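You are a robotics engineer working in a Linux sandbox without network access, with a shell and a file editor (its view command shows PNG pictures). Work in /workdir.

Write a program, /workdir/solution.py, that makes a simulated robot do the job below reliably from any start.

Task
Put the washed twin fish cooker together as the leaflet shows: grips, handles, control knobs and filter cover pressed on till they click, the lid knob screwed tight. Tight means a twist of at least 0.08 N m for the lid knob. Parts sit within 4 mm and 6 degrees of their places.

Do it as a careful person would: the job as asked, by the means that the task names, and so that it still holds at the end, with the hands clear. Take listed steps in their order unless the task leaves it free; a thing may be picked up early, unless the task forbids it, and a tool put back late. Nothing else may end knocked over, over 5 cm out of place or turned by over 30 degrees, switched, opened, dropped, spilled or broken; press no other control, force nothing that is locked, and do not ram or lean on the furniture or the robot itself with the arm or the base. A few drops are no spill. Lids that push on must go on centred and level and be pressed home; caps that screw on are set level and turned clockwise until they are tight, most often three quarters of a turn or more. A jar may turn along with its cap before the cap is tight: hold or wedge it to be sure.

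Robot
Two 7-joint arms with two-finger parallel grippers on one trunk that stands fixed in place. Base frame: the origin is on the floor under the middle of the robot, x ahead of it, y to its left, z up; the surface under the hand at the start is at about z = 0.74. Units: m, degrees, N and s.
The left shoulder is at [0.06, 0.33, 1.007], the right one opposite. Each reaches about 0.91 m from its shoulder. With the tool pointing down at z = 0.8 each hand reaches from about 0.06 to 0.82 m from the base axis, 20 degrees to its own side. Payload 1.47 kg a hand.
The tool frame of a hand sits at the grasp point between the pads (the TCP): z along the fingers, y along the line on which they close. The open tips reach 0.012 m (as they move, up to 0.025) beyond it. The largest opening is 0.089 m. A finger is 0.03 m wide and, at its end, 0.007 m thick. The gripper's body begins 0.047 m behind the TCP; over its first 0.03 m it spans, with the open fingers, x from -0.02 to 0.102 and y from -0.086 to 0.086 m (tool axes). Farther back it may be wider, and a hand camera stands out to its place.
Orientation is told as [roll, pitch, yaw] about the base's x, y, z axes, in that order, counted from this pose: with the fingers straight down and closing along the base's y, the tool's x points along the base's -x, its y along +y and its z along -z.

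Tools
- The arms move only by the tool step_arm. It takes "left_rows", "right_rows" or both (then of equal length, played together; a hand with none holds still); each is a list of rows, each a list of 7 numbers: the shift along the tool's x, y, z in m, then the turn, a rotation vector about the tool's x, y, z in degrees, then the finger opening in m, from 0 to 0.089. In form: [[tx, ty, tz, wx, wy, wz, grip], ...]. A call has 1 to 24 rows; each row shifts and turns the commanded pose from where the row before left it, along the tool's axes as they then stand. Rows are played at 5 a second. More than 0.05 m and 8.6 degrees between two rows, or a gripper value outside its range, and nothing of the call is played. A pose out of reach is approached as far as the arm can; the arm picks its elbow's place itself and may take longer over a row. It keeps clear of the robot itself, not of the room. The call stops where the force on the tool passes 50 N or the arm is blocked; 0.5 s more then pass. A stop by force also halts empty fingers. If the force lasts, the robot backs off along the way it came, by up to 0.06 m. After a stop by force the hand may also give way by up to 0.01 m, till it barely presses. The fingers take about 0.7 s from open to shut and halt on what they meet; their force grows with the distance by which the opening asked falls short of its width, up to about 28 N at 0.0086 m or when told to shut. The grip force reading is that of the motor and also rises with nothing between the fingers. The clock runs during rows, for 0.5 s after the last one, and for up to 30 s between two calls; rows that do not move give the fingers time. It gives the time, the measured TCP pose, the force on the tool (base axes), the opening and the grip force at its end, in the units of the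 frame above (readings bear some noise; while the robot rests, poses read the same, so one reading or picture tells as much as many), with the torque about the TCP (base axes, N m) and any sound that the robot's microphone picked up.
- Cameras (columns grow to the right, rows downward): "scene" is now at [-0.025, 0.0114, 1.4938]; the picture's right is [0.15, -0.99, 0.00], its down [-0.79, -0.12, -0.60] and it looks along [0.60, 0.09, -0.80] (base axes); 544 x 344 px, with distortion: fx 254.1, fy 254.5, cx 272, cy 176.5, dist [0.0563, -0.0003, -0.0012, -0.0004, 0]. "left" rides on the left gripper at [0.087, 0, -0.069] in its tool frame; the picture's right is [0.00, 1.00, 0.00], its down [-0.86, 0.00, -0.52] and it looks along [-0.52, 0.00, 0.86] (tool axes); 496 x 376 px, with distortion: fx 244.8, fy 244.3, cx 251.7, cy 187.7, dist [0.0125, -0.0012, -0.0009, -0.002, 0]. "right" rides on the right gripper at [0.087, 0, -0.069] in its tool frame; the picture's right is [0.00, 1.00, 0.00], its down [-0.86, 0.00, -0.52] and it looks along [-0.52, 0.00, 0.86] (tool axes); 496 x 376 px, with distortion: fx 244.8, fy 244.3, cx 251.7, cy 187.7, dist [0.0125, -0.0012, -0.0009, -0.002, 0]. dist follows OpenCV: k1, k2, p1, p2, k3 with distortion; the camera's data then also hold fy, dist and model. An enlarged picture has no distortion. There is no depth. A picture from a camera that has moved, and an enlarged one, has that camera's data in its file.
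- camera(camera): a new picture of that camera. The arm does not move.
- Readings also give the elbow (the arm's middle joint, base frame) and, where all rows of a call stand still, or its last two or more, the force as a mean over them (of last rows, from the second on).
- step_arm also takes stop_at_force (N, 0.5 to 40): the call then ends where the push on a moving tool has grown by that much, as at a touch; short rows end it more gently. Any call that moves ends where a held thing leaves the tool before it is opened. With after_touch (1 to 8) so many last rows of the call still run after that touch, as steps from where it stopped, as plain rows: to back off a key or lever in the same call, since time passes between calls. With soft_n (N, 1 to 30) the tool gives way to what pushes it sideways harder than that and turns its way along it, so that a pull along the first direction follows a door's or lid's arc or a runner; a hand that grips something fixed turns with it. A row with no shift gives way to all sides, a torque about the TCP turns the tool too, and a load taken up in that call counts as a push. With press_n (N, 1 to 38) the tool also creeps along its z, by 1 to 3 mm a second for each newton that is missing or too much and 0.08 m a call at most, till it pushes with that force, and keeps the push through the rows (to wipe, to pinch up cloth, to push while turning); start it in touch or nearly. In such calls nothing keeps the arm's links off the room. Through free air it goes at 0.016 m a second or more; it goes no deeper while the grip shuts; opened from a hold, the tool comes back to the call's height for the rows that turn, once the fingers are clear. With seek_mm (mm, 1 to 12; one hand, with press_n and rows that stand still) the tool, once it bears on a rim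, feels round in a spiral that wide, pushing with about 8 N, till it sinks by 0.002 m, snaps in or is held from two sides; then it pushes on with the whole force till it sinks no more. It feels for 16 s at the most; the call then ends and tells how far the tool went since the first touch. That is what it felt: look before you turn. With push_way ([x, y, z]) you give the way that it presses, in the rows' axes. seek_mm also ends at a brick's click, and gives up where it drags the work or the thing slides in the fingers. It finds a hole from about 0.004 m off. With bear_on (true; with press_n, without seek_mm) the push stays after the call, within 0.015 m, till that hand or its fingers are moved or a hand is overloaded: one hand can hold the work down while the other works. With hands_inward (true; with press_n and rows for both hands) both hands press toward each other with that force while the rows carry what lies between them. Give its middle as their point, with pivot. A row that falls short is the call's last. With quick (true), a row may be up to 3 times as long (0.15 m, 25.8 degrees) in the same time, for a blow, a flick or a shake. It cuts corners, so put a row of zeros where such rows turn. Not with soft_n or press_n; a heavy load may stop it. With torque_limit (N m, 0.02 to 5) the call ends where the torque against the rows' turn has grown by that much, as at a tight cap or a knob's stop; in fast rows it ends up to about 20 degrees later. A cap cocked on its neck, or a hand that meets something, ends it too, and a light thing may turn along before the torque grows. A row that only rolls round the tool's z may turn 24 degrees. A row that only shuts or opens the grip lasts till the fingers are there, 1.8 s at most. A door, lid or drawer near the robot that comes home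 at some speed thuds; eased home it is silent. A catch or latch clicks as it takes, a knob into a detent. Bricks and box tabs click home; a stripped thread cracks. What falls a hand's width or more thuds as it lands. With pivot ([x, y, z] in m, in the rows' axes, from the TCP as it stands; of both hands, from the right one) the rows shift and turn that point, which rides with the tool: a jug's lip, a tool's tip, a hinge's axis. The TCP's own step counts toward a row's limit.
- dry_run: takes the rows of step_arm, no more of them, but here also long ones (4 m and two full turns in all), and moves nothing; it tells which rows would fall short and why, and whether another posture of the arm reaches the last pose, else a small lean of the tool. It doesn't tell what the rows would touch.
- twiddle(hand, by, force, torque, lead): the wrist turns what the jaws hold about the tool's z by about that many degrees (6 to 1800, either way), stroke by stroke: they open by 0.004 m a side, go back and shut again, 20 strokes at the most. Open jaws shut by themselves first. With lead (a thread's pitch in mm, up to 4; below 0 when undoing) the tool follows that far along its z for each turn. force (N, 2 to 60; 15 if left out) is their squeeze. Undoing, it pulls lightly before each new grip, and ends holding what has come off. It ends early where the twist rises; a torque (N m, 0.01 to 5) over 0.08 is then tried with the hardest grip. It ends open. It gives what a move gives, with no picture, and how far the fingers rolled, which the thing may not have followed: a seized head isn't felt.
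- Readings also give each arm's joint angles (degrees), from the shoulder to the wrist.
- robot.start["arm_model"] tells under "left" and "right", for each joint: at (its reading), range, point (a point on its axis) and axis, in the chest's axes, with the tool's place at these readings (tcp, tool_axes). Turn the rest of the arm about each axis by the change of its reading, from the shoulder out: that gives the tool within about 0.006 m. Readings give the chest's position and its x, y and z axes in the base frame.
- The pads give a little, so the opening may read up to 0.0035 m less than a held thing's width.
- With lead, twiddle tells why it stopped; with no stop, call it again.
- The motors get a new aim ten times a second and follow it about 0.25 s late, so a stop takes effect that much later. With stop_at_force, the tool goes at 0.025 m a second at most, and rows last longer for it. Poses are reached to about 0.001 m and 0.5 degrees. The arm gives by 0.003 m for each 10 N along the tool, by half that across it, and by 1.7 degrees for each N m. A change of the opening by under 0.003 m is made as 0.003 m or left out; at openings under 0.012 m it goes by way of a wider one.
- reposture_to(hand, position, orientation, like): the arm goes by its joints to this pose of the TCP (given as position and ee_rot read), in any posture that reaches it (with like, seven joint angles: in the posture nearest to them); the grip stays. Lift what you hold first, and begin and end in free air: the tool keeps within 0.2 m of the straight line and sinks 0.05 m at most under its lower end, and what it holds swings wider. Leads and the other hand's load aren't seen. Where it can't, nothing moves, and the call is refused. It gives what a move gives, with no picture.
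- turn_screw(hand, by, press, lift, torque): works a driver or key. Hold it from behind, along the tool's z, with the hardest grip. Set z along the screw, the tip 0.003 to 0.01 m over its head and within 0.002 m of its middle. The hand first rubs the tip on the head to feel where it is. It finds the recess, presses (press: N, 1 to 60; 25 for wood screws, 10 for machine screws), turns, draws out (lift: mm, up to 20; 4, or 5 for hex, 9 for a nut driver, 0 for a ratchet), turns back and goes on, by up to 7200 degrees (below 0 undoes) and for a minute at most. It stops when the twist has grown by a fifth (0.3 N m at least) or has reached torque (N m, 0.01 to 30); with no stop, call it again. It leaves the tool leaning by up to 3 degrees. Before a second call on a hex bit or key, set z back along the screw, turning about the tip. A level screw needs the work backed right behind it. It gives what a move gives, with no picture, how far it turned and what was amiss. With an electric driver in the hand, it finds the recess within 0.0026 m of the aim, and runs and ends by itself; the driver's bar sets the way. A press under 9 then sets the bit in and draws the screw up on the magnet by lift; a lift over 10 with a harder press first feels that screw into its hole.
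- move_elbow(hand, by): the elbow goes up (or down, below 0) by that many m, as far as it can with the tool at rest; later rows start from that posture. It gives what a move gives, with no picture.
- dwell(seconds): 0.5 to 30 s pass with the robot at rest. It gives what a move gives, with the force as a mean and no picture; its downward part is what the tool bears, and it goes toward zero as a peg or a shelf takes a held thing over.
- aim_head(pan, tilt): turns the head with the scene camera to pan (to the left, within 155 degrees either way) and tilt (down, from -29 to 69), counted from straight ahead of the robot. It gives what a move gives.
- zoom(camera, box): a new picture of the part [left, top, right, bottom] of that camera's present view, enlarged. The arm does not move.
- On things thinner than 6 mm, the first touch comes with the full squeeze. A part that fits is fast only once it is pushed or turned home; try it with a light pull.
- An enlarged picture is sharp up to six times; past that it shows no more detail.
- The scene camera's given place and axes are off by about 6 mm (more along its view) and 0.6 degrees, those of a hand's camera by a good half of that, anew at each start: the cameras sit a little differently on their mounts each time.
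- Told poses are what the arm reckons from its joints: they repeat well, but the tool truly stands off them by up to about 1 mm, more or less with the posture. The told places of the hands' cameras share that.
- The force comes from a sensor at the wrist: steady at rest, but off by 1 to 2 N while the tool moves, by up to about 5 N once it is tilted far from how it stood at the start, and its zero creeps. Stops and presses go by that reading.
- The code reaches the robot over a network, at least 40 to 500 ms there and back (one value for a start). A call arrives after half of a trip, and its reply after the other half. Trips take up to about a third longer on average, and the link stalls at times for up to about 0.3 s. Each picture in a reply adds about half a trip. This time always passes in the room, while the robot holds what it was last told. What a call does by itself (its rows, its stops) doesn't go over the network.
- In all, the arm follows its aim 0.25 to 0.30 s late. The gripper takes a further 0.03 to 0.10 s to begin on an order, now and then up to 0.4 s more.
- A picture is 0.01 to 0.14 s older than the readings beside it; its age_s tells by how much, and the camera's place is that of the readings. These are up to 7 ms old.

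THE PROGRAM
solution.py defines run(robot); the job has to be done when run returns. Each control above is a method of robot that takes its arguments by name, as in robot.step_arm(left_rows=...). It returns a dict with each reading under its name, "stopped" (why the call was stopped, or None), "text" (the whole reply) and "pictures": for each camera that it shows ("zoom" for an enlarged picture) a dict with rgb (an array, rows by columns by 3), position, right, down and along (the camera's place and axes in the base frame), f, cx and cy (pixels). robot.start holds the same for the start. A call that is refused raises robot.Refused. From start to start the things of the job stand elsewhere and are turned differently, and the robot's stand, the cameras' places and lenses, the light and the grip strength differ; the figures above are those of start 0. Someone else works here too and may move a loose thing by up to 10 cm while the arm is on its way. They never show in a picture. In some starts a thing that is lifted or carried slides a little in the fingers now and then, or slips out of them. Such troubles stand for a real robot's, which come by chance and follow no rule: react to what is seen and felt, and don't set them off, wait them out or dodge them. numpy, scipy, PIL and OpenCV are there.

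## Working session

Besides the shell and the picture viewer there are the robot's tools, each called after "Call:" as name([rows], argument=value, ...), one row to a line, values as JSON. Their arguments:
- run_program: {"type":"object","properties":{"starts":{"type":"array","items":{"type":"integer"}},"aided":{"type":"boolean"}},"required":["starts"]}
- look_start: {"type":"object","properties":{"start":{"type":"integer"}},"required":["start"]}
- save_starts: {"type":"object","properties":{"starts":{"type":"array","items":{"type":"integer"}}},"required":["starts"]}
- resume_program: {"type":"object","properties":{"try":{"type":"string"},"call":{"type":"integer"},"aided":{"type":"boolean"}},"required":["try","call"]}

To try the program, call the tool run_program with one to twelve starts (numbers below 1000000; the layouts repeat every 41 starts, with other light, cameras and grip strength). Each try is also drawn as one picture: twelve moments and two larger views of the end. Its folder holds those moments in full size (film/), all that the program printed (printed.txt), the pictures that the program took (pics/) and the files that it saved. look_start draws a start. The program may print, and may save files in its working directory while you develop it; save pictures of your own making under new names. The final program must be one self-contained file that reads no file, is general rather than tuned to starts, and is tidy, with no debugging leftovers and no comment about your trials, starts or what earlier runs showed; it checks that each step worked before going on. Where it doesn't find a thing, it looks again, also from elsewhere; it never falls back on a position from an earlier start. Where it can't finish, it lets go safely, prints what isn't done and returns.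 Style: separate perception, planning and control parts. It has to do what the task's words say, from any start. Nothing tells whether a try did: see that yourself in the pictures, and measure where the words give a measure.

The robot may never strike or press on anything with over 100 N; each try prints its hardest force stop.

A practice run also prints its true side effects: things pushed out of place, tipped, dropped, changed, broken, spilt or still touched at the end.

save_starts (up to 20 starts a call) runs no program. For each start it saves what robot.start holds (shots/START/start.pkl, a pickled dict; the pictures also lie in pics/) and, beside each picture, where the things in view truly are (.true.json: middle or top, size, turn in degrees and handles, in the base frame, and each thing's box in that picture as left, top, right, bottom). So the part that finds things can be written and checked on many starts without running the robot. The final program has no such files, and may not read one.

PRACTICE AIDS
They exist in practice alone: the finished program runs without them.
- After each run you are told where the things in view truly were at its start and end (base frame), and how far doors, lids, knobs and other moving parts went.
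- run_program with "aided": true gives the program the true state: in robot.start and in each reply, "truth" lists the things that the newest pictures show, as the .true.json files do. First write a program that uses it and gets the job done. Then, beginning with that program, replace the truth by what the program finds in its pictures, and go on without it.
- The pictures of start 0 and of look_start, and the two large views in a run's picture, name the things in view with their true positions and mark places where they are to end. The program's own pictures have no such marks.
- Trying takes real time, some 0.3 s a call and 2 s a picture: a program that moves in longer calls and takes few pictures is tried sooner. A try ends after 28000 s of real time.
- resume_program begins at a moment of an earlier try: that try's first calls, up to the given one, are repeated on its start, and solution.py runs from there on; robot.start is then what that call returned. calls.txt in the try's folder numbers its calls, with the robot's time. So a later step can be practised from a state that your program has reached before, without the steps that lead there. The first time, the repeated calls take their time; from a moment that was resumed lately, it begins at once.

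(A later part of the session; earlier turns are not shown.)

```bash
cd /workdir && cat src/d_vision.py src/e_search.py
```

```text
# ======================================================================================
# Perception: finding the things in pictures and measuring their poses
# ======================================================================================


def camera_pose(picture):
    axes = Rotation.from_matrix(np.array([picture["right"], picture["down"], picture["along"]]).T)
    return pose(picture["position"], axes.as_matrix())


class Camera:
    """A camera on its carrier. Its mount starts as told and is then calibrated."""

    def __init__(self, picture, carrier):
        self.mount = inverse(carrier) @ camera_pose(picture)
        self.f = picture["f"]
        self.size = np.array(picture["rgb"].shape[1::-1])
        self.centre = np.array([picture["cx"], picture["cy"]])

    def project(self, points, carrier):
        local = apply(inverse(carrier @ self.mount), points)
        return self.centre + self.f * local[:, :2] / np.maximum(local[:, 2:], 1e-3)

    def box_around(self, points, carrier):
        """The part of the picture to enlarge for these points; None if that would gain little."""
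        pixels = self.project(points, carrier)
        low, high = pixels.min(0), pixels.max(0)
        share = max(((high - low + 40) / self.size).max(), 0.25)
        if share > 0.8:
            return None
        corner = np.clip((low + high - share * self.size) / 2, 0, (1 - share) * self.size)
        return np.r_[corner, corner + share * self.size].round().astype(int).tolist()


class View:
    """A picture as a pinhole camera, with the (boxes, pose) of what was in its way."""

    def __init__(self, picture, camera, carrier, blockers=()):
        self.camera, self.carrier, self.blockers = camera, carrier, list(blockers)
        rgb = np.ascontiguousarray(picture["rgb"])
        self.f = picture["f"]
        self.centre = np.array([picture["cx"], picture["cy"]]) - 0.5
        self.size = np.array(rgb.shape[1::-1])
        self.pinhole = np.array([[self.f, 0, self.centre[0]], [0, self.f, self.centre[1]], [0, 0, 1]])
        self.whole = "dist" in picture
        if self.whole:
            lens = self.pinhole.copy()
            lens[1, 1] = picture.get("fy", self.f)
            maps = cv2.initUndistortRectifyMap(lens, np.array(picture["dist"], float), None, self.pinhole,
                                               rgb.shape[1::-1], cv2.CV_32FC1)
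            rgb = cv2.remap(rgb, *maps, cv2.INTER_CUBIC, borderMode=cv2.BORDER_REPLICATE)
        self.rgb = rgb
        self.smooth = cv2.GaussianBlur(np.sqrt(rgb.astype(np.float32) + 8) * 16, (0, 0), 0.8)
        self.white = np.percentile(rgb.mean(2), 85)
        self.place()

    def place(self, error=np.zeros(6)):
        self.pose = nudged(self.carrier @ self.camera.mount, error)
        self.eye = self.pose[:3, 3]

    def project(self, points):
        """Pixels and depths of points."""
        local = (np.asarray(points) - self.eye) @ self.pose[:3, :3]
        depth = np.maximum(local[..., 2:], 1e-3)
        return self.centre + self.f * local[..., :2] / depth, depth[..., 0]

    def inside(self, pixels, margin=3):
        return ((pixels >= margin) & (pixels <= self.size - 1 - margin)).all(-1)

    def shows(self, points, others=()):
        """Which points are in the picture and behind nothing."""
        pixels, depths = self.project(points)
        result = self.inside(pixels) & (depths > 0.02)
        for boxes, place in self.blockers + [(thing.boxes, thing.pose) for thing in others]:
            back = inverse(place)
            result[result] = ~hidden(apply(back, points[result]), apply(back, self.eye), boxes)
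        return result

    def sample(self, image, pixels):
        pixels = pixels.astype(np.float32)
        return cv2.remap(image, pixels[..., 0], pixels[..., 1], cv2.INTER_LINEAR, borderMode=cv2.BORDER_REPLICATE)

    def gradient(self, pixels, normals):
        """How a shift in the room moves a point at unit depth along a direction of the picture."""
        slant = -((pixels - self.centre) * normals).sum(-1, keepdims=True)
        return np.concatenate([self.f * normals, slant], -1) @ self.pose[:3, :3].T


def hidden(points, eye, boxes, shrink=0.0):
    """Which points lie behind one of the boxes."""
    if not len(points):
        return np.zeros(0, bool)
    low, high = np.minimum(points.min(0), eye), np.maximum(points.max(0), eye)
    boxes = boxes[((boxes[:, 1] > low) & (boxes[:, 0] < high)).all(1)]
    inset = np.minimum(shrink, 0.4 * (boxes[:, 1] - boxes[:, 0]))
    slope = 1 / ((eye - points) + 1e-12)[:, None]
    a = (boxes[:, 0] + inset - points[:, None]) * slope
    b = (boxes[:, 1] - inset - points[:, None]) * slope
    enter, leave = np.minimum(a, b).max(2), np.maximum(a, b).min(2)
    return ((enter < leave) & (leave > 0) & (enter < 1)).any(1)


def ramp(values, zero, one):
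    return np.clip((values - zero) / (one - zero), 0, 1)


def colour_classes(rgb, white):
    """How well colours fit each of the named ones, from 0 to 1."""
    rgb = rgb.astype(np.float32) + 10
    light = rgb.mean(-1) / (white + 10)
    green, blue = rgb[..., 1] / rgb[..., 0], rgb[..., 2] / rgb[..., 0]
    plain = ramp(rgb.min(-1) / rgb.max(-1), 0.55, 0.75)
    return np.stack([ramp(light, 0.65, 0.45) * ramp(green, 0.5, 0.7),
                     ramp(light, 0.25, 0.4) * plain,
                     ramp(light, 0.65, 0.9) * plain,
                     ramp(green, 0.62, 0.48) * ramp(blue / green, 0.6, 0.75),
                     ramp(blue, 0.45, 0.32) * ramp(blue / green, 0.75, 0.6),
                     ramp(blue, 1.2, 1.45),
                     ramp(blue, 0.78, 0.68) * ramp(green, 0.6, 0.7)], -1).astype(np.float32)


def showing_edges(shape, eye):
    """The edge points that show from an eye in the shape's frame: rows, places, outward directions, shades."""
    to_eye = unit(eye - shape.rows[:, :3])
    along, a, b = ((shape.rows[:, i:i + 3] * to_eye).sum(1) for i in (3, 6, 9))
    shown = ((a > 0) != (b > 0)) | ((shape.rows[:, 14] > 0) & (np.minimum(a, b) > 0.15))
    shown &= np.abs(along) < 0.97
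    rows, inner = shape.rows[shown], (np.minimum(a, b) > 0)[shown, None]
    face_a, face_b = rows[:, 6:9], rows[:, 9:12]
    across = unit(np.cross(rows[:, 3:6], to_eye[shown]))
    across *= np.sign(dot(across, face_a + np.where(inner, -face_b, face_b)))
    points = rows[:, :3] + rows[:, 12:13] * np.where(inner, unit(face_a + face_b), across)
    shades = np.where((inner & (dot(face_a, face_b) < 0.9))[:, 0], 0, rows[:, 13])
    keep = ~hidden(points + 0.4 * MM * across, eye, shape.boxes, 0.3 * MM)
    return rows[keep], points[keep], across[keep], shades[keep]


class Edges:
    """The edge points of a thing that a view should show."""

    def __init__(self, thing, view, others):
        self.thing, self.view, place = thing, view, thing.pose
        rows, points, across, shades = showing_edges(thing.kind.shape, apply(inverse(place), view.eye))
        keep = view.shows(apply(place, points), [other for other in others if other is not thing])
        self.local, self.along, self.across, self.shades = points[keep], rows[keep, 3:6], across[keep], shades[keep]

    def measure(self, reach):
        """Looks across each point for the picture's edge, within the reach.

        Returns the points, their gradients, the edges' offsets and how much each is to be trusted.
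        """
        view, place = self.view, self.thing.pose
        points = apply(place, self.local)
        pixels, depths = view.project(points)
        along, outward = (view.project(apply(place, self.local + 1e-4 * way))[0] - pixels
                          for way in (self.along, self.across))
        along = unit(along)
        normals = along[:, ::-1] * (1, -1)
        normals *= np.sign(dot(normals, outward))
        scale = view.f / depths
        reaches = np.clip(reach * scale, 1.6, 40)[:, None]
        steps = np.arange(-np.ceil(reaches.max()) - 2, np.ceil(reaches.max()) + 3)
        line = pixels[:, None] + steps[:, None] * normals[:, None]
        before, on, after = (view.sample(view.smooth, line + k * along[:, None]) for k in (-1.5, 0, 1.5))
        profile = (before + on + after) / 3
        slope, askew = (profile[:, 2:] - profile[:, :-2]) / 2, (after - before)[:, 1:-1] / 3
        strength = np.sqrt((slope ** 2).mean(2))
        straight = ramp(np.sqrt((askew ** 2).mean(2)) / (strength + 1e-3), 0.8, 0.35)[:, 1:-1]
        strength *= np.where(slope.mean(2) * self.shades[:, None] < -0.3 * strength, 0.2, 1.0)
        left, middle, right, steps = strength[:, :-2], strength[:, 1:-1], strength[:, 2:], steps[2:-2]
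        near = steps / reaches
        merit = np.sqrt(middle) * np.exp(-0.7 * near ** 2) * straight
        merit *= (middle >= left) & (middle > right) & (np.abs(near) <= 1)
        best = (np.arange(len(merit)), merit.argmax(1))
        bend = np.minimum(left[best] - 2 * middle[best] + right[best], -1e-6)
        offsets = steps[best[1]] + np.clip((left[best] - right[best]) / (2 * bend), -0.5, 0.5)
        trust = (merit[best] > 0) * straight[best] * ramp(middle[best], 0.8, 3.5)
        trust *= ramp((offsets / reaches[:, 0]) ** 2, 1, 0) ** 2
        noise = 3 * np.hypot(0.5, 0.3 * MM * scale)
        return points, view.gradient(pixels, normals) / (depths * noise)[:, None], offsets / noise, trust


def doubt(across, up, tilt, spin):
    """How far a pose may be off: sideways and up in mm, in tilt and spin in degrees. As an information matrix."""
    return np.diag(np.r_[np.array([across, across, up]) * MM, np.radians([tilt, tilt, spin])] ** -2.0)


WIDE, NARROW = (6, 5, 4, 3, 2, 1.5, 1, 1), (2.5, 2, 1.5, 1, 1)


def fit(doubts, views, things, reaches, cameras=()):
    """Moves the things that are the keys of doubts, each with its riders, till their edges meet those in the views.

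    The mounts of the cameras that are given are fitted too. Returns the share of each thing's edges that was found.
    """
    unknowns = [*doubts, *cameras, *views]
    columns = {item: np.arange(6 * i, 6 * i + 6) for i, item in enumerate(unknowns)}
    prior = block_diag(*doubts.values(), *[doubt(4, 4, 0.5, 0.5)] * len(cameras), *[doubt(0.4, 0.4, 0.07, 0.07)] * len(views))
    starts = {thing: thing.pose for thing in doubts} | {camera: camera.mount for camera in cameras}
    state = np.zeros(len(prior))
    for number, reach in enumerate(reaches):
        if number % 3 == 0:
            sights = [(thing, Edges(rider, view, things)) for thing in doubts for view in views
                      for rider in {thing, *things} if rider.rides_on(thing)]
            sights = [(thing, edges) for thing, edges in sights if len(edges.local) > 3]
        matrix, vector, found = prior.copy(), -prior @ state, {thing: [np.zeros(4)] for thing in doubts}
        for thing, edges in sights:
            view = edges.view
            points, gradients, offsets, trust = edges.measure(reach * MM)
            by_view = -np.c_[gradients, np.cross(points - view.eye, gradients)]
            blocks = {thing: np.c_[gradients, np.cross(points - thing.pose[:3, 3], gradients)], view: by_view}
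            if view.camera in cameras:
                blocks[view.camera] = (by_view.reshape(-1, 3) @ view.carrier[:3, :3]).reshape(-1, 6)
            jacobian, index = np.hstack(list(blocks.values())), np.concatenate([columns[item] for item in blocks])
            matrix[np.ix_(index, index)] += jacobian.T @ (jacobian * trust[:, None])
            vector[index] += jacobian.T @ (offsets * trust)
            found[thing].append(trust)
        state += np.linalg.solve(matrix, vector)
        for thing in doubts:
            thing.pose = nudged(starts[thing], state[columns[thing]])
        for camera in cameras:
            camera.mount = nudged(starts[camera], state[columns[camera]])
        for view in views:
            view.place(state[columns[view]])
    for view in views:
        view.place()
    return {thing: np.concatenate(trusts).mean() for thing, trusts in found.items()}


def colour_match(thing, views, things):
    """How well the thing's spots show their colours, from 0 to 1."""
    shape, matches = thing.kind.shape, [np.full(1, 0.5)]
    if not len(shape.spots):
        return 1.0
    points = apply(thing.pose, shape.spots)
    for view in views:
        classes = colour_classes(view.sample(view.rgb, view.project(points)[0][None])[0], view.white)
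        shown = view.shows(points, [other for other in things if other is not thing])
        matches.append(classes[shown, shape.colours[shown]])
    return np.concatenate(matches).mean()


class Chart:
    """Views laid onto level planes over a patch of the room and averaged, for matching outlines seen from above."""

    def __init__(self, views, low, high, cell):
        self.views, self.low, self.cell = views, np.array(low, float), cell
        self.shape = tuple(fft.next_fast_len(int(n)) for n in (np.array(high) - low) / cell)
        self.features = [self._features(view) for view in views]
        self.spectra = {}

    def _features(self, view):
        """For each pixel the doubled heading of its edge and its colour classes, times its weight, and the weight."""
        cell = self.cell * view.f / (view.eye[2] - MAT_TOP)
        image = cv2.GaussianBlur(view.smooth, (0, 0), max(0.3 * cell - 0.5, 0.1))
        slopes = np.stack([cv2.Sobel(image, -1, *order) for order in ((1, 0), (0, 1))], -1) / 8
        energy = (slopes ** 2).sum(-1)
        level = unit(view.gradient(np.indices(view.size).T[:, :, None], slopes)[..., :2]) @ (1, 1j)
        edges = (level ** 2 * energy).mean(2) / (energy.mean(2) + max(0.7, 4 * np.median(energy)))
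        weight = np.zeros(view.size[::-1], np.float32)
        weight[3:-3, 3:-3] = 1
        for boxes, place in view.blockers:
            for pixels, depths in zip(*view.project(apply(place, corners(boxes)))):
                if depths.min() > 0.01:
                    cv2.fillConvexPoly(weight, cv2.convexHull(pixels.astype(np.int32)), 0)
        rays = unit(np.dstack([np.indices(view.size).T - view.centre, np.full_like(weight, view.f)]))
        weight = cv2.erode(weight, np.ones((7, 7))) * np.maximum(-rays @ view.pose[2, :3], 0) ** 3
        layers = np.dstack([2.5 * edges.real, 2.5 * edges.imag, colour_classes(view.rgb, view.white), np.ones_like(weight)])
        return cv2.GaussianBlur((layers * weight[..., None]).astype(np.float32), (0, 0), 0.8 * cell)

    def level(self, z):
        """The mean features on the plane at that height: edges first, then the colour classes."""
        total = 0
        for view, features in zip(self.views, self.features):
            to_room = np.array([[0, self.cell, self.low[0]], [self.cell, 0, self.low[1]], [0, 0, z]])
            to_room[:, 2] -= view.eye
            warp = view.pinhole @ view.pose[:3, :3].T @ to_room
            total = total + cv2.warpPerspective(features, warp, self.shape[::-1], flags=cv2.INTER_LINEAR | cv2.WARP_INVERSE_MAP)
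        mean = total[..., :-1] / (total[..., -1:] + 0.1)
        return [mean[..., 0] + 1j * mean[..., 1], *mean[..., 2:].transpose(2, 0, 1)]

    def matches(self, kind, rest, floor):
        """The poses of a kind of thing that lies in a given way at a given height, the likeliest first."""
        points, weights, layers = template(kind.shape, rest)
        heights = MAT_TOP + np.round((points[:, 2] + floor - MAT_TOP) / (8 * MM)) * 8 * MM
        radius = np.linalg.norm(points[:, :2], axis=1).max()
        span = kind.yaws or (0, kind.period if abs(rest[2, 2]) > 0.99 else 360)
        yaws = np.arange(*span, min(np.degrees(1.7 * self.cell / radius), 12))
        best, best_yaw = np.full(self.shape, -np.inf), np.zeros(self.shape)
        for yaw in yaws:
            spin = np.exp(1j * np.radians(yaw))
            cells = points[:, :2] @ (1, 1j) * spin / self.cell
            cells = np.round([cells.real, cells.imag]).astype(int) % np.array(self.shape)[:, None]
            spectrum = 0
            for z, layer in set(zip(heights, layers)):
                chosen = (heights == z) & (layers == layer)
                stamp = np.zeros(self.shape, np.complex64)
                np.add.at(stamp, tuple(cells[:, chosen]), weights[chosen] * (1 if layer else spin ** 2))
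                if (z, layer) not in self.spectra:
                    self.spectra[z, layer] = fft.fft2(self.level(z)[layer])
                spectrum = spectrum + self.spectra[z, layer] * fft.fft2(stamp).conj()
            score = fft.ifft2(spectrum).real
            best_yaw[score > best], best = yaw, np.maximum(best, score)
        peaks = np.argwhere(best == cv2.dilate(best, np.ones((7, 7))))
        peaks = peaks[np.argsort(-best[tuple(peaks.T)])[:60]]
        return [flat(*(self.low + peak * self.cell), floor, best_yaw[tuple(peak)]) @ rest for peak in peaks]


def resting(kind, angle):
    """The pose of a thing that lies turned about its x axis, with its lowest point at height 0."""
    rotation = turn((1, 0, 0), angle)
    return pose(-UP * (corners(kind.shape.boxes) @ rotation[2]).min(), rotation)


def template(shape, rest):
    """The edge points and spots that show from above, their weights and their layers in a chart."""
    points, weights = [], []
    for eye in itertools.product((-0.08, 0.08), (-0.08, 0.08), (0.6,)):
        rows, local = showing_edges(shape, apply(inverse(rest), eye))[:2]
        points.append(apply(rest, local))
        weights.append(-((rows[:, 3:6] @ rest[:2, :3].T @ (1, 1j)) ** 2))
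    points, weights = np.vstack(points), np.concatenate(weights)
    bands = np.round(points[:, 2] / 0.015).astype(int)
    keep = np.bincount(bands - bands.min(), np.abs(weights))[bands - bands.min()] > 0.015 * np.abs(weights).sum()
    points, weights = points[keep], weights[keep] / np.abs(weights[keep]).sum()
    spots = np.full(len(shape.spots), 0.5 / max(len(shape.spots), 1))
    return (np.vstack([points, apply(rest, shape.spots)]), np.r_[weights, spots],
            np.r_[np.zeros(len(points), int), 1 + shape.colours])


def best_views(thing, views, count):
    """The views that show the thing largest, one for each place of a camera."""
    def size(view):
        return view.shows(thing.corners).mean() * view.f / np.linalg.norm(thing.middle - view.eye)
    chosen = []
    for view in sorted(views, key=size, reverse=True):
        if len(chosen) < count and size(view) > 0 and all(np.linalg.norm(view.eye - v.eye) > 0.01 for v in chosen):
            chosen.append(view)
    return chosen


def turn_to_pointer(knob, views, things):
    """Turns a knob's pose to the line on its top."""
    angles = np.arange(0, 360, 2)
    sines, cosines = np.sin(np.radians(angles)), np.cos(np.radians(angles))
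    local = np.array([np.c_[r * sines, -r * cosines, np.full(len(angles), 17.2)] for r in range(5, 12)])
    points, total = apply(knob.pose, local * MM), np.zeros(len(angles))
    for view in views:
        colours = view.sample(view.smooth, view.project(points)[0])
        sides = [np.roll(colours, steps, 1) - colours for steps in (-11, 11)]
        ridge = np.sqrt(np.maximum(sides[0] * sides[1], 0)).mean(2)
        shown = view.shows(points.reshape(-1, 3), [thing for thing in things if thing is not knob])
        total += np.median(ridge * shown.reshape(ridge.shape), 0)
    total = sum(np.roll(total, steps) for steps in range(-3, 4))
    knob.pose = knob.pose @ flat(0, 0, 0, angles[total.argmax()])


class Scene:
    """What is known about the room: the parts, and the fixtures that are to be left alone."""

    def __init__(self):
        self.parts, self.fixtures = [], []

    def all(self, kind):
        return [thing for thing in self.parts + self.fixtures if thing.kind is kind]

    def on_table(self, points, margin=0.0):
        table = self.all(TABLE)[0]
        return (np.abs(apply(inverse(table.pose), points)[..., :2]) < table.boxes[0, 1, :2] - margin).all(-1)

    def floors(self, places, boxes):
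        """The height of what lies under the boxes in each of the poses, and whether it is even."""
        outline = rectangle(*np.c_[boxes[:, 0].min(0) - 3 * MM, boxes[:, 1].max(0) + 3 * MM][:2].ravel())
        rim = np.vstack([np.linspace(a, b, 6) for a, b in zip(outline, np.roll(outline, 1, 0))])
        points = np.array([apply(place, np.c_[rim, np.zeros(len(rim))]) for place in places])
        on_mat = np.zeros(points.shape[:2], bool)
        for mat in self.all(WIDE_MAT) + self.all(NARROW_MAT):
            on_mat |= (np.abs(apply(inverse(mat.pose), points)[..., :2]) < mat.boxes[0, 1, :2]).all(-1)
        return np.where(on_mat.any(1), MAT_TOP, TABLE_TOP), on_mat.any(1) == on_mat.all(1)

    def vacant(self, thing):
        """Whether a thing that seems to be seen is over the table, and not where another is known to be."""
        if thing.kind is TABLE:
            return True
        peers = self.parts if thing.kind in PARTS else self.all(thing.kind)
        bodies = [(other.boxes, other.pose) for other in peers + self.all(LEAFLET)]
        core = (*thing.middle[:2], thing.corners[:, 2].min()) + np.outer((2 * MM, 7 * MM), UP)
        return self.on_table(thing.middle) and not (bodies and Space(bodies).distance(core).min() < 0)

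    def score(self, thing, support, views):
        return support * (0.3 + 0.7 * colour_match(thing, views, self.parts))

    def sight(self, kind, chart, views, rests=None, floors=None):
        """The best match for a kind of thing that isn't known yet, and its score."""
        best, size = (None, 0.0), np.ptp(kind.shape.boxes[..., :2])
        for angle, floor in itertools.product(rests or kind.rests, floors or [kind.floor]):
            guesses = (Thing(kind, place) for place in chart.matches(kind, resting(kind, angle), floor))
            for thing in itertools.islice(filter(self.vacant, guesses), 4):
                near = best_views(thing, views, 4)
                if kind in PARTS:
                    support = fit({thing: doubt(6, 6, np.degrees(0.008 / size), 8)}, near, self.parts, (8, *WIDE[:-1]))
                else:
                    support = fit({thing: doubt(15, 0.3, 0.05, 3)}, near, self.parts, (14, 12, 9, 6, 4, 3))
                score = self.score(thing, support[thing], near)
                if score > best[1] and self.vacant(thing):
                    best = thing, score
        return best

    def find(self, kinds, views, low, high, cell):
        """Looks in the views for those things of the kinds that aren't known yet."""
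        chart = Chart([view for view in views if view.whole], low, high, cell)
        for kind in kinds:
            for _ in range(kind.count - len(self.all(kind))):
                thing, score = self.sight(kind, chart, views)
                if score > (0.3 if kind in PARTS else 0.1):
                    (self.parts if kind in PARTS else self.fixtures).append(thing)

    def measure(self, thing, views, reaches=WIDE):
        """Refines the pose of a loose thing. Returns how well it matches the views."""
        size = np.ptp(thing.boxes[..., :2])
        support = fit({thing: doubt(4, 3, np.degrees(0.005 / size), 6)}, views, self.parts, reaches)
        upright = levelled(thing.pose)
        bottom = apply(upright, corners(thing.boxes))[..., 2].min()
        (floor,), (even,) = self.floors([upright], thing.boxes)
        if abs(bottom - floor) < 4 * MM and gap(upright, thing.pose)[1] < (12 if even else np.degrees(0.003 / size)):
            thing.pose = raised(upright, floor - bottom)
            support = fit({thing: doubt(3, 0.3, 0.1, 5)}, views, self.parts, NARROW)
        if thing.kind.pointer and thing.pose[2, 2] > 0.5:
            turn_to_pointer(thing, views, self.parts)
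            support = fit({thing: doubt(1, 0.3, 0.1, 3)}, views, self.parts, NARROW)
        return self.score(thing, support[thing], views)
```

```bash
cd /workdir && cat src/f_arm.py src/g_plan.py
```

```text
# ======================================================================================
# Planning: postures, routes and grasps
# ======================================================================================


class Setback(Exception):
    """Something did not go as planned."""


def signed_angle(a, b, axis):
    return np.degrees(np.arctan2(dot(np.cross(a, b), axis), dot(a, b)))[..., 0]


class Arm:
    """The kinematics of one arm, taken from the robot's own description.

    The swivels are how far its elbow may be swung to the left from straight up, the best first.
    """

    BALL = 0.057

    def __init__(self, start, side, swivels):
        self.swivels = swivels
        description = start["arm_model"][side]
        chest = pose(start["chest position"], np.array(start["chest axes"]).T)
        self.limits = np.array(description["range"], float) + (8, -8)
        self.limits[3] += (-8, 0)
        points = apply(chest, description["point"])
        axes = unit(np.array(description["axis"]) @ chest[:3, :3].T)
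        undo = np.eye(4)
        for i, reading in enumerate(description["at"]):
            points[i], axes[i] = apply(undo, points[i]), undo[:3, :3] @ axes[i]
            undo = about(points[i], turn(axes[i], -reading)) @ undo
        self.points, self.axes, self.shoulder = points, axes, points[0]
        self.twists = np.zeros((7, 4, 4))
        self.twists[:, :3, :3], self.twists[:, :3, 3] = np.cross(np.eye(3), axes[:, None]), np.cross(points, axes)
        self.stretched = undo @ chest @ pose(description["tcp"], np.array(description["tool_axes"]).T)
        self.sense = np.sign(axes[:, 1] + axes[:, 2])
        self.upper, self.fore = (points[3] - points[0])[::2], (points[4] - points[3])[::2]
        self.hand = (self.stretched[:3, 3] - points[4])[::2]

    def links(self, joints):
        """How each link is moved from the stretched posture, for rows of joint angles."""
        angles = np.radians(np.atleast_2d(joints))[..., None, None]
        moves = np.eye(4) + np.sin(angles) * self.twists + (1 - np.cos(angles)) * (self.twists @ self.twists)
        for i in range(1, 7):
            moves[:, i] = moves[:, i - 1] @ moves[:, i]
        return moves

    def tools(self, joints):
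        return self.links(joints)[:, 6] @ self.stretched

    def balls(self, joints):
        """The middles of balls that cover the elbow, the forearm and the wrist."""
        elbow, wrist, across = self.points[3], self.points[4], self.axes[3]
        marks = [(3, elbow + share * (wrist - elbow) + side * width * across)
                 for share, width in ((0, 0.08), (0, 0), (0.25, 0.04), (0.5, 0.01)) for side in (-1, 1)]
        marks += [(4, wrist + side * 0.05 * across - back * UP) for side in (-1, 1) for back in (0, 0.08)]
        marks += [(5, self.points[6] - 0.07 * UP)]
        moves = self.links(joints)
        return np.stack([moves[:, link, :3] @ np.r_[point, 1] for link, point in marks], 1)

    def allows(self, joints):
        return ((joints > self.limits[:, 0]) & (joints < self.limits[:, 1])).all(-1)

    def track(self, joints, tools):
        """The postures that the arm passes through when rows take it along the poses: it moves its joints least."""
        result = []
        for goal in tools:
            for _ in range(2):
                moves = self.links(joints)[0]
                tool = moves[6] @ self.stretched
                axes = (moves[:, :3, :3] @ self.axes[..., None])[..., 0]
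                points = (moves[:, :3, :3] @ self.points[..., None])[..., 0] + moves[:, :3, 3]
                jacobian = np.c_[np.cross(axes, tool[:3, 3] - points), axes].T
                step = jacobian.T @ np.linalg.solve(jacobian @ jacobian.T + 1e-5 * np.eye(6), difference(goal, tool))
                joints = joints + np.degrees(step)
            result.append(joints)
        return np.array(result)

    def solve(self, tools, swivel=None):
        """The postures for tool poses, and the reach that is left to spare in each."""
        swivel = np.radians(self.swivels[0] if swivel is None else swivel)
        tools = np.reshape(tools, (-1, 4, 4))
        forward = tools[:, :3, 2]
        heel = tools[:, :3, 3] - self.hand[1] * forward
        upper, fore = np.linalg.norm(self.upper), np.linalg.norm(self.fore)
        pitch_axis = unit(np.cross(heel - self.shoulder, forward))
        for _ in range(8):
            wrists = heel - self.hand[0] * np.cross(pitch_axis, forward)
            span = np.linalg.norm(wrists - self.shoulder, axis=1, keepdims=True)
            line = (wrists - self.shoulder) / span
            level = unit(np.cross(UP, line))
            lift = np.cos(swivel) * np.cross(line, level) + np.sin(swivel) * level
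            hinge = np.cross(lift, line)
            cosine = np.clip((upper ** 2 + span ** 2 - fore ** 2) / (2 * upper * span), -1, 1)
            elbows = self.shoulder + upper * (cosine * line + np.sqrt(1 - cosine ** 2) * lift)
            upper_axis = self._roll_axis(unit(elbows - self.shoulder), hinge, self.upper)
            fore_axis = self._roll_axis(unit(wrists - elbows), hinge, self.fore)
            pitch_axis = unit(np.cross(fore_axis, forward) + 0.15 * pitch_axis)
        shoulder_axis = unit(np.cross(UP, upper_axis) + 1e-6 * hinge)
        shoulder_axis *= np.sign(dot(shoulder_axis, hinge))
        joints = np.stack([signed_angle(np.array([0, 1.0, 0]), shoulder_axis, UP),
                           signed_angle(UP, upper_axis, shoulder_axis),
                           signed_angle(shoulder_axis, hinge, upper_axis),
                           signed_angle(upper_axis, fore_axis, hinge),
                           signed_angle(hinge, pitch_axis, fore_axis),
                           signed_angle(fore_axis, forward, pitch_axis),
                           signed_angle(pitch_axis, -tools[:, :3, 1], forward)], 1)
        return joints * self.sense, upper + fore - span[:, 0]

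    @staticmethod
    def _roll_axis(direction, hinge, link):
        """The roll axis of a link whose far joint is set off to the side."""
        side, length = unit(link)
        return length * direction - side * np.cross(hinge, direction)

    def facing_out(self, position, lean=0.0, spin=0.0):
        """The tool leaning outward at a position. Without spin its camera is on the far side."""
        rotation = turn(UP, heading(position - self.shoulder)) @ turn((0, 1, 0), -lean) @ turn(UP, 180 - spin)
        return pose(position, rotation) @ DOWN

    def arc(self, start, goal):
        """Poses round the shoulder from start to goal, with the wrist turned the way that its range allows."""
        ends = []
        for tool in (start, goal):
            out = tool[:3, 3] - self.shoulder
            relative = inverse(self.facing_out(tool[:3, 3])) @ tool
            spin = heading((relative[0, 0] + relative[1, 1], relative[1, 0] - relative[0, 1]))
            tilt = Rotation.from_matrix(turn(UP, -spin) @ relative[:3, :3]).as_rotvec()
            ends.append(np.r_[heading(out), spin, np.hypot(*out[:2]), out[2], tilt])
        change = np.abs(ends[1] - ends[0])
        count = int(max(change[0] / 2, change[1] / 6, change[2:4].max() / 0.02, change[4:].max() / 0.1)) + 1
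        return np.array([self.facing_out(self.shoulder + turn(UP, azimuth) @ (radius, 0, height), 0, spin)
                         @ nudged(np.eye(4), np.r_[0, 0, 0, tilt])
                         for azimuth, spin, radius, height, *tilt in np.linspace(*ends, count + 1)[1:]])

    def within_reach(self, tools, pivot, spare):
        """The poses kept off the shoulder, and leant outward about a point in the tool's frame as far as needed."""
        tools = np.reshape(tools, (-1, 4, 4)).copy()
        out = (tools[:, :3, 3] - self.shoulder) * (1, 1, 0)
        nearest = np.interp(tools[:, 2, 3] - self.shoulder[2], (-0.13, 0.0), (0.15, 0.30))
        tools[:, :3, 3] += unit(out) * np.maximum(nearest - np.linalg.norm(out, axis=1), 0)[:, None]
        leans = np.arange(0, 61, 4.0)
        for i in np.flatnonzero(self.solve(tools)[1] < spare):
            def leant(angle):
                return about(apply(tools[i], pivot), turn(np.cross(out[i], UP), angle)) @ tools[i]
            slacks = np.maximum.accumulate(self.solve([leant(angle) for angle in leans])[1])
            tools[i] = leant(np.interp(spare, slacks, leans))
        return tools


@dataclass
class Leg:
    """A stretch of a route: tool poses and postures, gone through by rows or in a swing of the joints."""
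    tools: np.ndarray
    joints: np.ndarray
    swing: bool = False


class Router:
    """Finds routes for a hand with a given opening and load, which is (boxes, pose in the tool's frame)."""

    MARGIN, TIGHT, ELBOW_MARGIN = 0.014, 0.002, 0.012
    SWING_HEIGHT, CEILING = 1.02, 1.16

    def __init__(self, arm, space, opening, load=None):
        self.arm, self.space, self.boxes, self.load = arm, space, gripper_boxes(opening), load
        self.pivot = apply(load[1], corners(load[0])).mean((0, 1)) if load else np.zeros(3)

    def clearance(self, tools, enough):
        result = self.space.clearance(tools, self.boxes, enough)
        return np.minimum(result, self.space.clearance(tools @ self.load[1], self.load[0], enough)) if self.load else result

    def elbow_room(self, joints):
        return self.space.distance(self.arm.balls(joints)).min(1) - Arm.BALL

    def _passable(self, joints, start):
        """Whether the arm keeps its limits and its distance, or at least gets no nearer to anything than it is."""
        room = min(self.ELBOW_MARGIN, self.elbow_room(start)[0] - 2 * MM)
        return (self.arm.allows(joints) | ~self.arm.allows(start)).all() and self.elbow_room(joints).min() >= room

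    def _glide(self, joints, tools, margin):
        if self.clearance(tools, max(margin, 0) + MM).min() < margin:
            return None
        postures = self.arm.track(joints, tools)
        arrives = gap(self.arm.tools(postures[-1])[0], tools[-1])[0] < 3 * MM
        return Leg(tools, postures) if arrives and self._passable(postures, joints) else None

    def _chain(self, joints, stretches):
        legs = []
        for tools, margin in stretches:
            leg = self._glide(legs[-1].joints[-1] if legs else joints, tools, margin)
            if leg is None:
                return None
            legs.append(leg)
        return legs

    def _margin_at(self, tool):
        return min(self.clearance(tool, self.MARGIN)[0] - 0.5 * MM, self.TIGHT)

    def reachable(self, tools, *ends):
        spare = min(0.012, *self.arm.solve(np.array(ends))[1]) - 1e-4
        return self.arm.within_reach(tools, self.pivot, spare)

    def straight(self, joints, start, goal):
        tools = np.array([*self.reachable(between(start, goal), start, goal)[:-1], goal])
        return self._chain(joints, [(tools, min(self._margin_at(start), self._margin_at(goal)))])

    def _lift(self, start, goal, height):
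        """The tops over start and goal, and the stretches up from the one and down to the other."""
        tops = [raised(end, max(height - end[2, 3], 0)) for end in (start, goal)]
        up = self.reachable(between(start, tops[0]), start, goal)
        down = np.array([*self.reachable([tops[1], *between(tops[1], goal)], start, goal)[:-1], goal])
        return tops, (up, self._margin_at(start)), (down, self._margin_at(goal))

    def by_rows(self, joints, start, goal):
        """Up, across as low as it is safe, and down."""
        for height in np.arange(max(start[2, 3] + 0.02, goal[2, 3]), self.CEILING, 0.015):
            tops, up, down = self._lift(start, goal, height)
            across = self.reachable(self.arm.arc(*tops), start, goal)
            if self.clearance(across, self.MARGIN).min() >= self.MARGIN:
                return self._chain(joints, [up, (across, self.TIGHT), down])
        return None

    def _swing(self, start, goal):
        joints = np.linspace(start, goal, int(np.abs(goal - start).max() / 4) + 2)
        tools = self.arm.tools(joints)
        gaps = self.clearance(tools, 2 * self.MARGIN)
        clear = gaps.min() >= max(min(gaps[0], gaps[-1]) - 3 * MM, self.TIGHT) and self._passable(joints, start)
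        return Leg(tools, joints, True) if clear else None

    def by_swing(self, joints, start, goal):
        """Up, over by the joints, which sets the posture anew, and down."""
        for height in (self.SWING_HEIGHT, self.SWING_HEIGHT + 0.07):
            _, up, down = self._lift(start, goal, height)
            first = self._chain(joints, [up])
            if first is None:
                continue
            risen = first[0].joints[-1]
            for swivel in self.arm.swivels:
                posture = self.arm.solve(down[0][0], swivel)[0][0]
                last = self.arm.allows(posture) and self._chain(posture, [down])
                if not last:
                    continue
                upright = np.r_[0, 0, 0, 100, 0, 70, (risen[6] + posture[6]) / 2]
                for stops in ([risen, posture], [risen, upright, posture]):
                    swings = [self._swing(a, b) for a, b in itertools.pairwise(stops)]
                    if all(swings):
                        swings[-1].tools[-1] = down[0][0]
                        return first + swings + last
        return None

    def route(self, joints, start, goal):
        """The legs from start to goal, or None. The last leg comes down from above the goal."""
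        distance, angle = gap(start, goal)
        sideways = np.linalg.norm((start - goal)[:2, 3])
        ways = [self.by_rows, self.by_swing] if self.load or (distance < 0.1 and angle < 45) else [self.by_swing, self.by_rows]
        if angle < 45 and sideways < 0.01 + 0.8 * abs(start[2, 3] - goal[2, 3]) and sideways < 0.08:
            ways.insert(0, self.straight)
        return next(filter(None, (way(joints, start, goal) for way in ways)), None)


@dataclass(eq=False)
class Grasp:
    """The tool's pose in a thing's frame. Askew pads don't lie flat on its faces."""
    hold: np.ndarray
    width: float
    cost: float
    pinch: Pinch
    askew: bool


@functools.cache
def grasps_of(kind):
    """All the ways to take a kind of thing by its pinches."""
    result, itself = [], Space([(kind.shape.boxes, np.eye(4))])
    for pinch in kind.pinches:
        frame = flat(*np.array(pinch.centre) * MM, pinch.yaw) @ pose(rotation=turn((1, 0, 0), pinch.slant))
        xs, zs = np.meshgrid(np.linspace(-0.45, 0.45, 7) * pinch.length, np.linspace(-0.48, 0.48, 20) * pinch.height)
        pitches = (0,) if pinch.slant else (-5, 5, *range(-180, 180, 10))
        for roll in (0,) if pinch.slant or pinch.length < 10 else (0, -12, 12):
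            width = (pinch.width + pinch.height * np.sin(np.radians(abs(roll)))) * MM
            found = []
            for pitch, flip in itertools.product(pitches, (0, 180)):
                sine, cosine = np.sin(np.radians(pitch)), np.cos(np.radians(pitch))
                aside, ahead = xs * cosine - zs * sine, -xs * sine - zs * cosine
                tool = frame @ pose(rotation=turn((0, 1, 0), pitch) @ turn((1, 0, 0), roll) @ turn(UP, flip)) @ DOWN
                for bite in [7] if pinch.slant else np.arange(-12, max(ahead.max() + 2, 7), 2):
                    covered = ((np.abs(aside) < 15) & (ahead < bite)).mean()
                    if covered > 0.25:
                        cost = 3 * (1 - covered) + 1.5 * bool(roll) + 0.02 * np.linalg.norm(
                            np.subtract(pinch.centre, kind.pinches[0].centre)[:2]) * (not pinch.slant)
                        found.append(Grasp(tool @ pose((0, 0, bite * MM - tip_reach(width))), width, cost, pinch, bool(roll)))
            gaps = itself.clearance([grasp.hold for grasp in found], gripper_boxes(width + 4 * MM), 2 * MM)
            result += [grasp for grasp, room in zip(found, gaps) if room > 1.2 * MM or pinch.slant]
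    return result


def upright_hold(grasp):
    """Where the tool is once it has rolled a slanted pinch upright about the flange's edge."""
    edge = np.array([0, np.sign(grasp.pinch.centre[1]) * 103, 98]) * MM
    return about(edge, turn((1, 0, 0), -grasp.pinch.slant)) @ grasp.hold if grasp.pinch.slant else grasp.hold


@dataclass
class Transfer:
    """A plan to take a thing with a hand and to set it down in a place, or to pass it to the other hand."""
    hand: "Hand"
    grasp: Grasp
    opening: float
    place: np.ndarray
    final: bool = False
    taken_by: Grasp = None


class Planner:
    """Chooses hands, grasps and places from what is known of the scene."""

    HOVER = 0.045

    def __init__(self, scene, hands):
        self.scene, self.hands = scene, hands

    def other(self, hand):
        return self.hands[self.hands[0] is hand]

    def bodies(self, hand, without=None, parked=True):
        """What is in a hand's way, with the other arm parked or as it is."""
        result = [(thing.boxes, thing.pose) for thing in self.scene.parts + self.scene.fixtures
                  if not (without and thing.rides_on(without))]
        result += [(np.array([[(-0.06, -0.06, -0.4), (0.06, 0.06, 0.07)]]), pose(each.arm.shoulder)) for each in self.hands]
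        other = self.other(hand)
        joints = other.arm.solve(other.home)[0] if parked else other.joints
        balls = other.arm.balls(joints)[0]
        return result + [(np.stack([balls - 0.05, balls + 0.05], 1), np.eye(4)),
                         (gripper_boxes(other.width), other.home if parked else other.pose)]

    def router(self, hand):
        load = hand.load and (hand.load.boxes, hand.load.offset)
        return Router(hand.arm, Space(self.bodies(hand, hand.load, False)), hand.width, load)

    def rate(self, hand, thing, place, grasps, rise=0.01, holds=None):
        """What each grasp costs with the thing in a place (inf if it won't do), and the best opening for it."""
        tools = place @ np.reshape([grasp.hold for grasp in grasps] if holds is None else holds, (-1, 4, 4))
        costs, openings = np.full(len(grasps), np.inf), np.zeros(len(grasps))
        tilts = np.degrees(np.arccos(np.clip(-tools[:, 2, 2], -1, 1)))
        usable = np.flatnonzero(tilts < 52)
        if not len(usable):
            return costs, openings
        lifted = tools[usable].copy()
        lifted[:, 2, 3] += rise
        joints, slacks = hand.arm.solve(lifted)
        costs[usable] = np.where(hand.arm.allows(joints) & (slacks > 3 * MM), (tilts[usable] / 30) ** 2
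                                 + ramp(slacks, 0.02, 0) + 1.5 * ramp(np.abs(joints[:, 6]), 120, 167), np.inf)
        bodies = self.bodies(hand, thing)
        around, with_thing = Space(bodies), Space(bodies + [(thing.boxes, place)])
        widths = np.array([grasp.width for grasp in grasps])
        for width in set(widths):
            group = np.flatnonzero(np.isfinite(costs) & (widths == width))
            if len(group):
                shut = around.clearance(tools[group], gripper_boxes(width), 3 * MM)
                costs[group] += np.where(shut > 1.2 * MM, ramp(shut, 3 * MM, 0) * 2, np.inf)
            group = group[np.isfinite(costs[group])]
            if len(group):
                choices = np.unique(np.minimum(width + np.array([5, 8, 13, 22]) * MM, WIDEST))
                way_in = tools[group, None] @ np.array([pose((0, 0, -back)) for back in (0, 0.02, self.HOVER)])
                gaps = np.array([with_thing.clearance(way_in, gripper_boxes(opening), 6 * MM).reshape(-1, 3).min(1)
                                 for opening in choices])
                best = (np.minimum(gaps, 3 * MM) + 0.3 * gaps + 0.01 * choices[:, None]).argmax(0)
                room, openings[group] = gaps[best, np.arange(len(group))], choices[best]
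                costs[group] += np.where(room > 1.2 * MM, ramp(room, 3 * MM, 0) * 2
                                         + ramp(openings[group] - width, 13 * MM, 3 * MM), np.inf)
        usable = np.flatnonzero(np.isfinite(costs))
        if len(usable):
            room = around.distance(hand.arm.balls(hand.arm.solve(tools[usable])[0])).min(1) - Arm.BALL
            costs[usable] += np.where(room > Router.ELBOW_MARGIN, ramp(room, 0.04, 0), np.inf)
        return costs, openings

    def picks(self, hand, thing, grasps):
        """The grasps that can take the thing where it lies, as (cost, grasp, opening), the best first."""
        costs, openings = self.rate(hand, thing, thing.pose, grasps)
        costs = costs + [grasp.cost + thing.failures(grasp) for grasp in grasps]
        return [(costs[i], grasps[i], openings[i]) for i in np.argsort(costs) if np.isfinite(costs[i])]

    def seatings(self, thing, step, seat, grasps):
        """For each grasp that can set the thing on its seat: the cost, and the turn of the seat that suits it."""
        if step.joint == SCREWS:
            grasps = [grasp for grasp in grasps if grasp.hold[2, 2] < -0.999 and grasp.pinch.width == thing.kind.pinches[0].width]
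        grasps, result = [grasp for grasp in grasps if not grasp.askew], {}
        holds = [upright_hold(grasp) for grasp in grasps]
        for yaw in np.arange(0, 360, max(thing.kind.period, 60)):
            costs = self.rate(self.hands[0], thing, seat @ flat(0, 0, 0, yaw), grasps, step.hover, holds)[0]
            for grasp, cost in zip(grasps, costs):
                if cost < result.get(grasp, (np.inf,))[0]:
                    result[grasp] = cost, yaw
        return result

    def can_carry(self, hand, thing, grasp, place):
        router = Router(hand.arm, Space(self.bodies(hand, thing)), grasp.width, (thing.boxes, inverse(grasp.hold)))
        start = thing.pose @ grasp.hold
        return router.route(hand.arm.solve(start)[0][0], start, place @ grasp.hold)

    def direct(self, thing, step, seat, seatings):
        """A transfer by the assembling hand from where the thing lies to its seat."""
        hand = self.hands[0]
        picks = sorted(self.picks(hand, thing, list(seatings)), key=lambda pick: pick[0] + 1.5 * seatings[pick[1]][0])
        for _, grasp, opening in picks[:12]:
            place = seat @ flat(0, 0, 0, seatings[grasp][1])
            if self.can_carry(hand, thing, grasp, raised(place, step.hover)):
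                return Transfer(hand, grasp, opening, place, final=True)
        return None

    def spots(self, hand, thing):
        """Free upright places on the table within the reach of this hand and the assembling one, the best first."""
        reaches = [self.hands[0].arm.shoulder[:2], hand.arm.shoulder[:2]]
        grid = [point for point in itertools.product(np.arange(0.2, 0.76, 0.025), np.arange(-0.4, 0.9, 0.025))
                if all(0.26 < np.linalg.norm(point - shoulder) < 0.7 for shoulder in reaches)]
        places = np.array([flat(x, y, MAT_TOP, 0) for x, y in grid])[:, None] @ np.array(
            [flat(0, 0, 0, yaw) for yaw in range(0, 360, 30)])
        places, outline = places.reshape(-1, 4, 4), np.array([[thing.boxes[:, 0].min(0), thing.boxes[:, 1].max(0)]])
        standing = Space([(other.boxes, other.pose) for other in self.scene.parts + self.scene.fixtures
                          if not other.rides_on(thing) and other.corners[:, 2].max() > MAT_TOP + 4 * MM])
        room = standing.clearance(places, outline, 0.05)
        feet = corners(outline)[0] @ places[:, :3, :3].transpose(0, 2, 1) + places[:, None, :3, 3]
        free = (room > 0.012) & self.scene.on_table(feet, 0.015).all(1)
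        places, room = places[free], room[free]
        if not len(places):
            return places
        places[:, 2, 3], even = self.scene.floors(places, outline + 0.01 * np.array([[-1], [1]]))
        costs = (3 * np.linalg.norm(places[:, :2, 3] - thing.middle[:2], axis=1) + 2 * ramp(room, 0.05, 0.01)
                 + ~even * 0.15 / np.ptp(outline[..., :2])
                 + 0.3 * np.abs(wrapped(np.degrees(np.arctan2(places[:, 1, 0], places[:, 0, 0])) - yaw_of(thing.pose))) / 180
                 + sum(2 * ramp(np.linalg.norm(places[:, :2, 3] - shoulder, axis=1), 0.58, 0.7) for shoulder in reaches))
        return places[np.argsort(costs)]

    def staging(self, hand, thing, picks, seatings):
        """A transfer that stands the thing upright where the assembling hand can take it to its seat."""
        picks = [pick for pick in picks if pick[1].hold[2, 2] < -0.6][:80]
        onward = sorted(seatings, key=lambda grasp: grasp.cost + seatings[grasp][0])[:30]
        grasps, tries = [pick[1] for pick in picks], 0
        for place in self.spots(hand, thing)[:400] if picks else ():
            costs = self.rate(hand, thing, place, grasps)[0] + [pick[0] for pick in picks]
            if not np.isfinite(costs.min()) or (onward and self.rate(self.hands[0], thing, place, onward)[0].min() > 3):
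                continue
            _, grasp, opening = picks[costs.argmin()]
            if self.can_carry(hand, thing, grasp, raised(place, 0.02)):
                return Transfer(hand, grasp, opening, place)
            tries += 1
            if tries > 20:
                break
        return None

    def passing(self, giver, thing, picks):
        """A transfer that holds an overturned thing out to the other hand, which takes it from its top."""
        taker = self.other(giver)
        takes = sorted((grasp for grasp in grasps_of(thing.kind) if grasp.hold[2, 2] < -0.98 and not grasp.askew),
                       key=lambda grasp: grasp.cost + 40 * grasp.hold[2, 2])
        across = unit(taker.arm.shoulder - giver.arm.shoulder)
        meeting = (giver.arm.shoulder + taker.arm.shoulder) / 2 + (0.42, 0, 0.07)
        for _, grasp, opening in picks[:30]:
            giving = Space([(gripper_boxes(width), grasp.hold) for width in (grasp.width, grasp.width + 0.012)])
            fitting = [take for take in takes if min(giving.clearance(take.hold, gripper_boxes(width), 4 * MM)[0]
                                                     for width in (take.width, take.width + 0.012)) > 3 * MM]
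            for take, spin in itertools.product(fitting[:4], range(0, 360, 30)):
                line = unit(grasp.hold[:3, 2] - take.hold[:3, 2])
                rotation = turn(across, spin) @ Rotation.align_vectors([across], [line])[0].as_matrix()
                place = pose(meeting, rotation)
                if all(self.can_pose(hand, thing, place @ hold @ pose((0, 0, -back)))
                       for hand, hold in ((giver, grasp.hold), (taker, take.hold)) for back in (0, 0.1)):
                    if self.can_carry(giver, thing, grasp, place):
                        return Transfer(giver, grasp, opening, place, taken_by=take)
        return None

    def can_pose(self, hand, thing, tool):
        joints, slack = hand.arm.solve(tool)
        router = Router(hand.arm, Space(self.bodies(hand, thing)), WIDEST)
        return (slack[0] > 0.02 and hand.arm.allows(joints)[0] and abs(joints[0, 6]) < 130
                and router.clearance(tool, 0.03)[0] > 0.025 and router.elbow_room(joints)[0] > 0.025)

    def transfer(self, thing, step, seat):
        """The next transfer that brings the thing to its seat, or nearer to it."""
        grasps = grasps_of(thing.kind)
        seatings = self.seatings(thing, step, seat, grasps)
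        if not seatings:
            raise Setback(f"the seat of the {thing.kind.name} is out of reach")
        plan = self.direct(thing, step, seat, seatings)
        if plan:
            return plan
        options = [(hand, picks) for hand in self.hands if (picks := self.picks(hand, thing, grasps))]
        options.sort(key=lambda option: option[1][0][0])
        for hand, picks in options:
            plan = plan or self.staging(hand, thing, picks, seatings)
        for hand, picks in options:
            plan = plan or self.passing(hand, thing, picks)
        if plan is None:
            raise Setback(f"no hand can take the {thing.kind.name} where it lies")
        return plan
```

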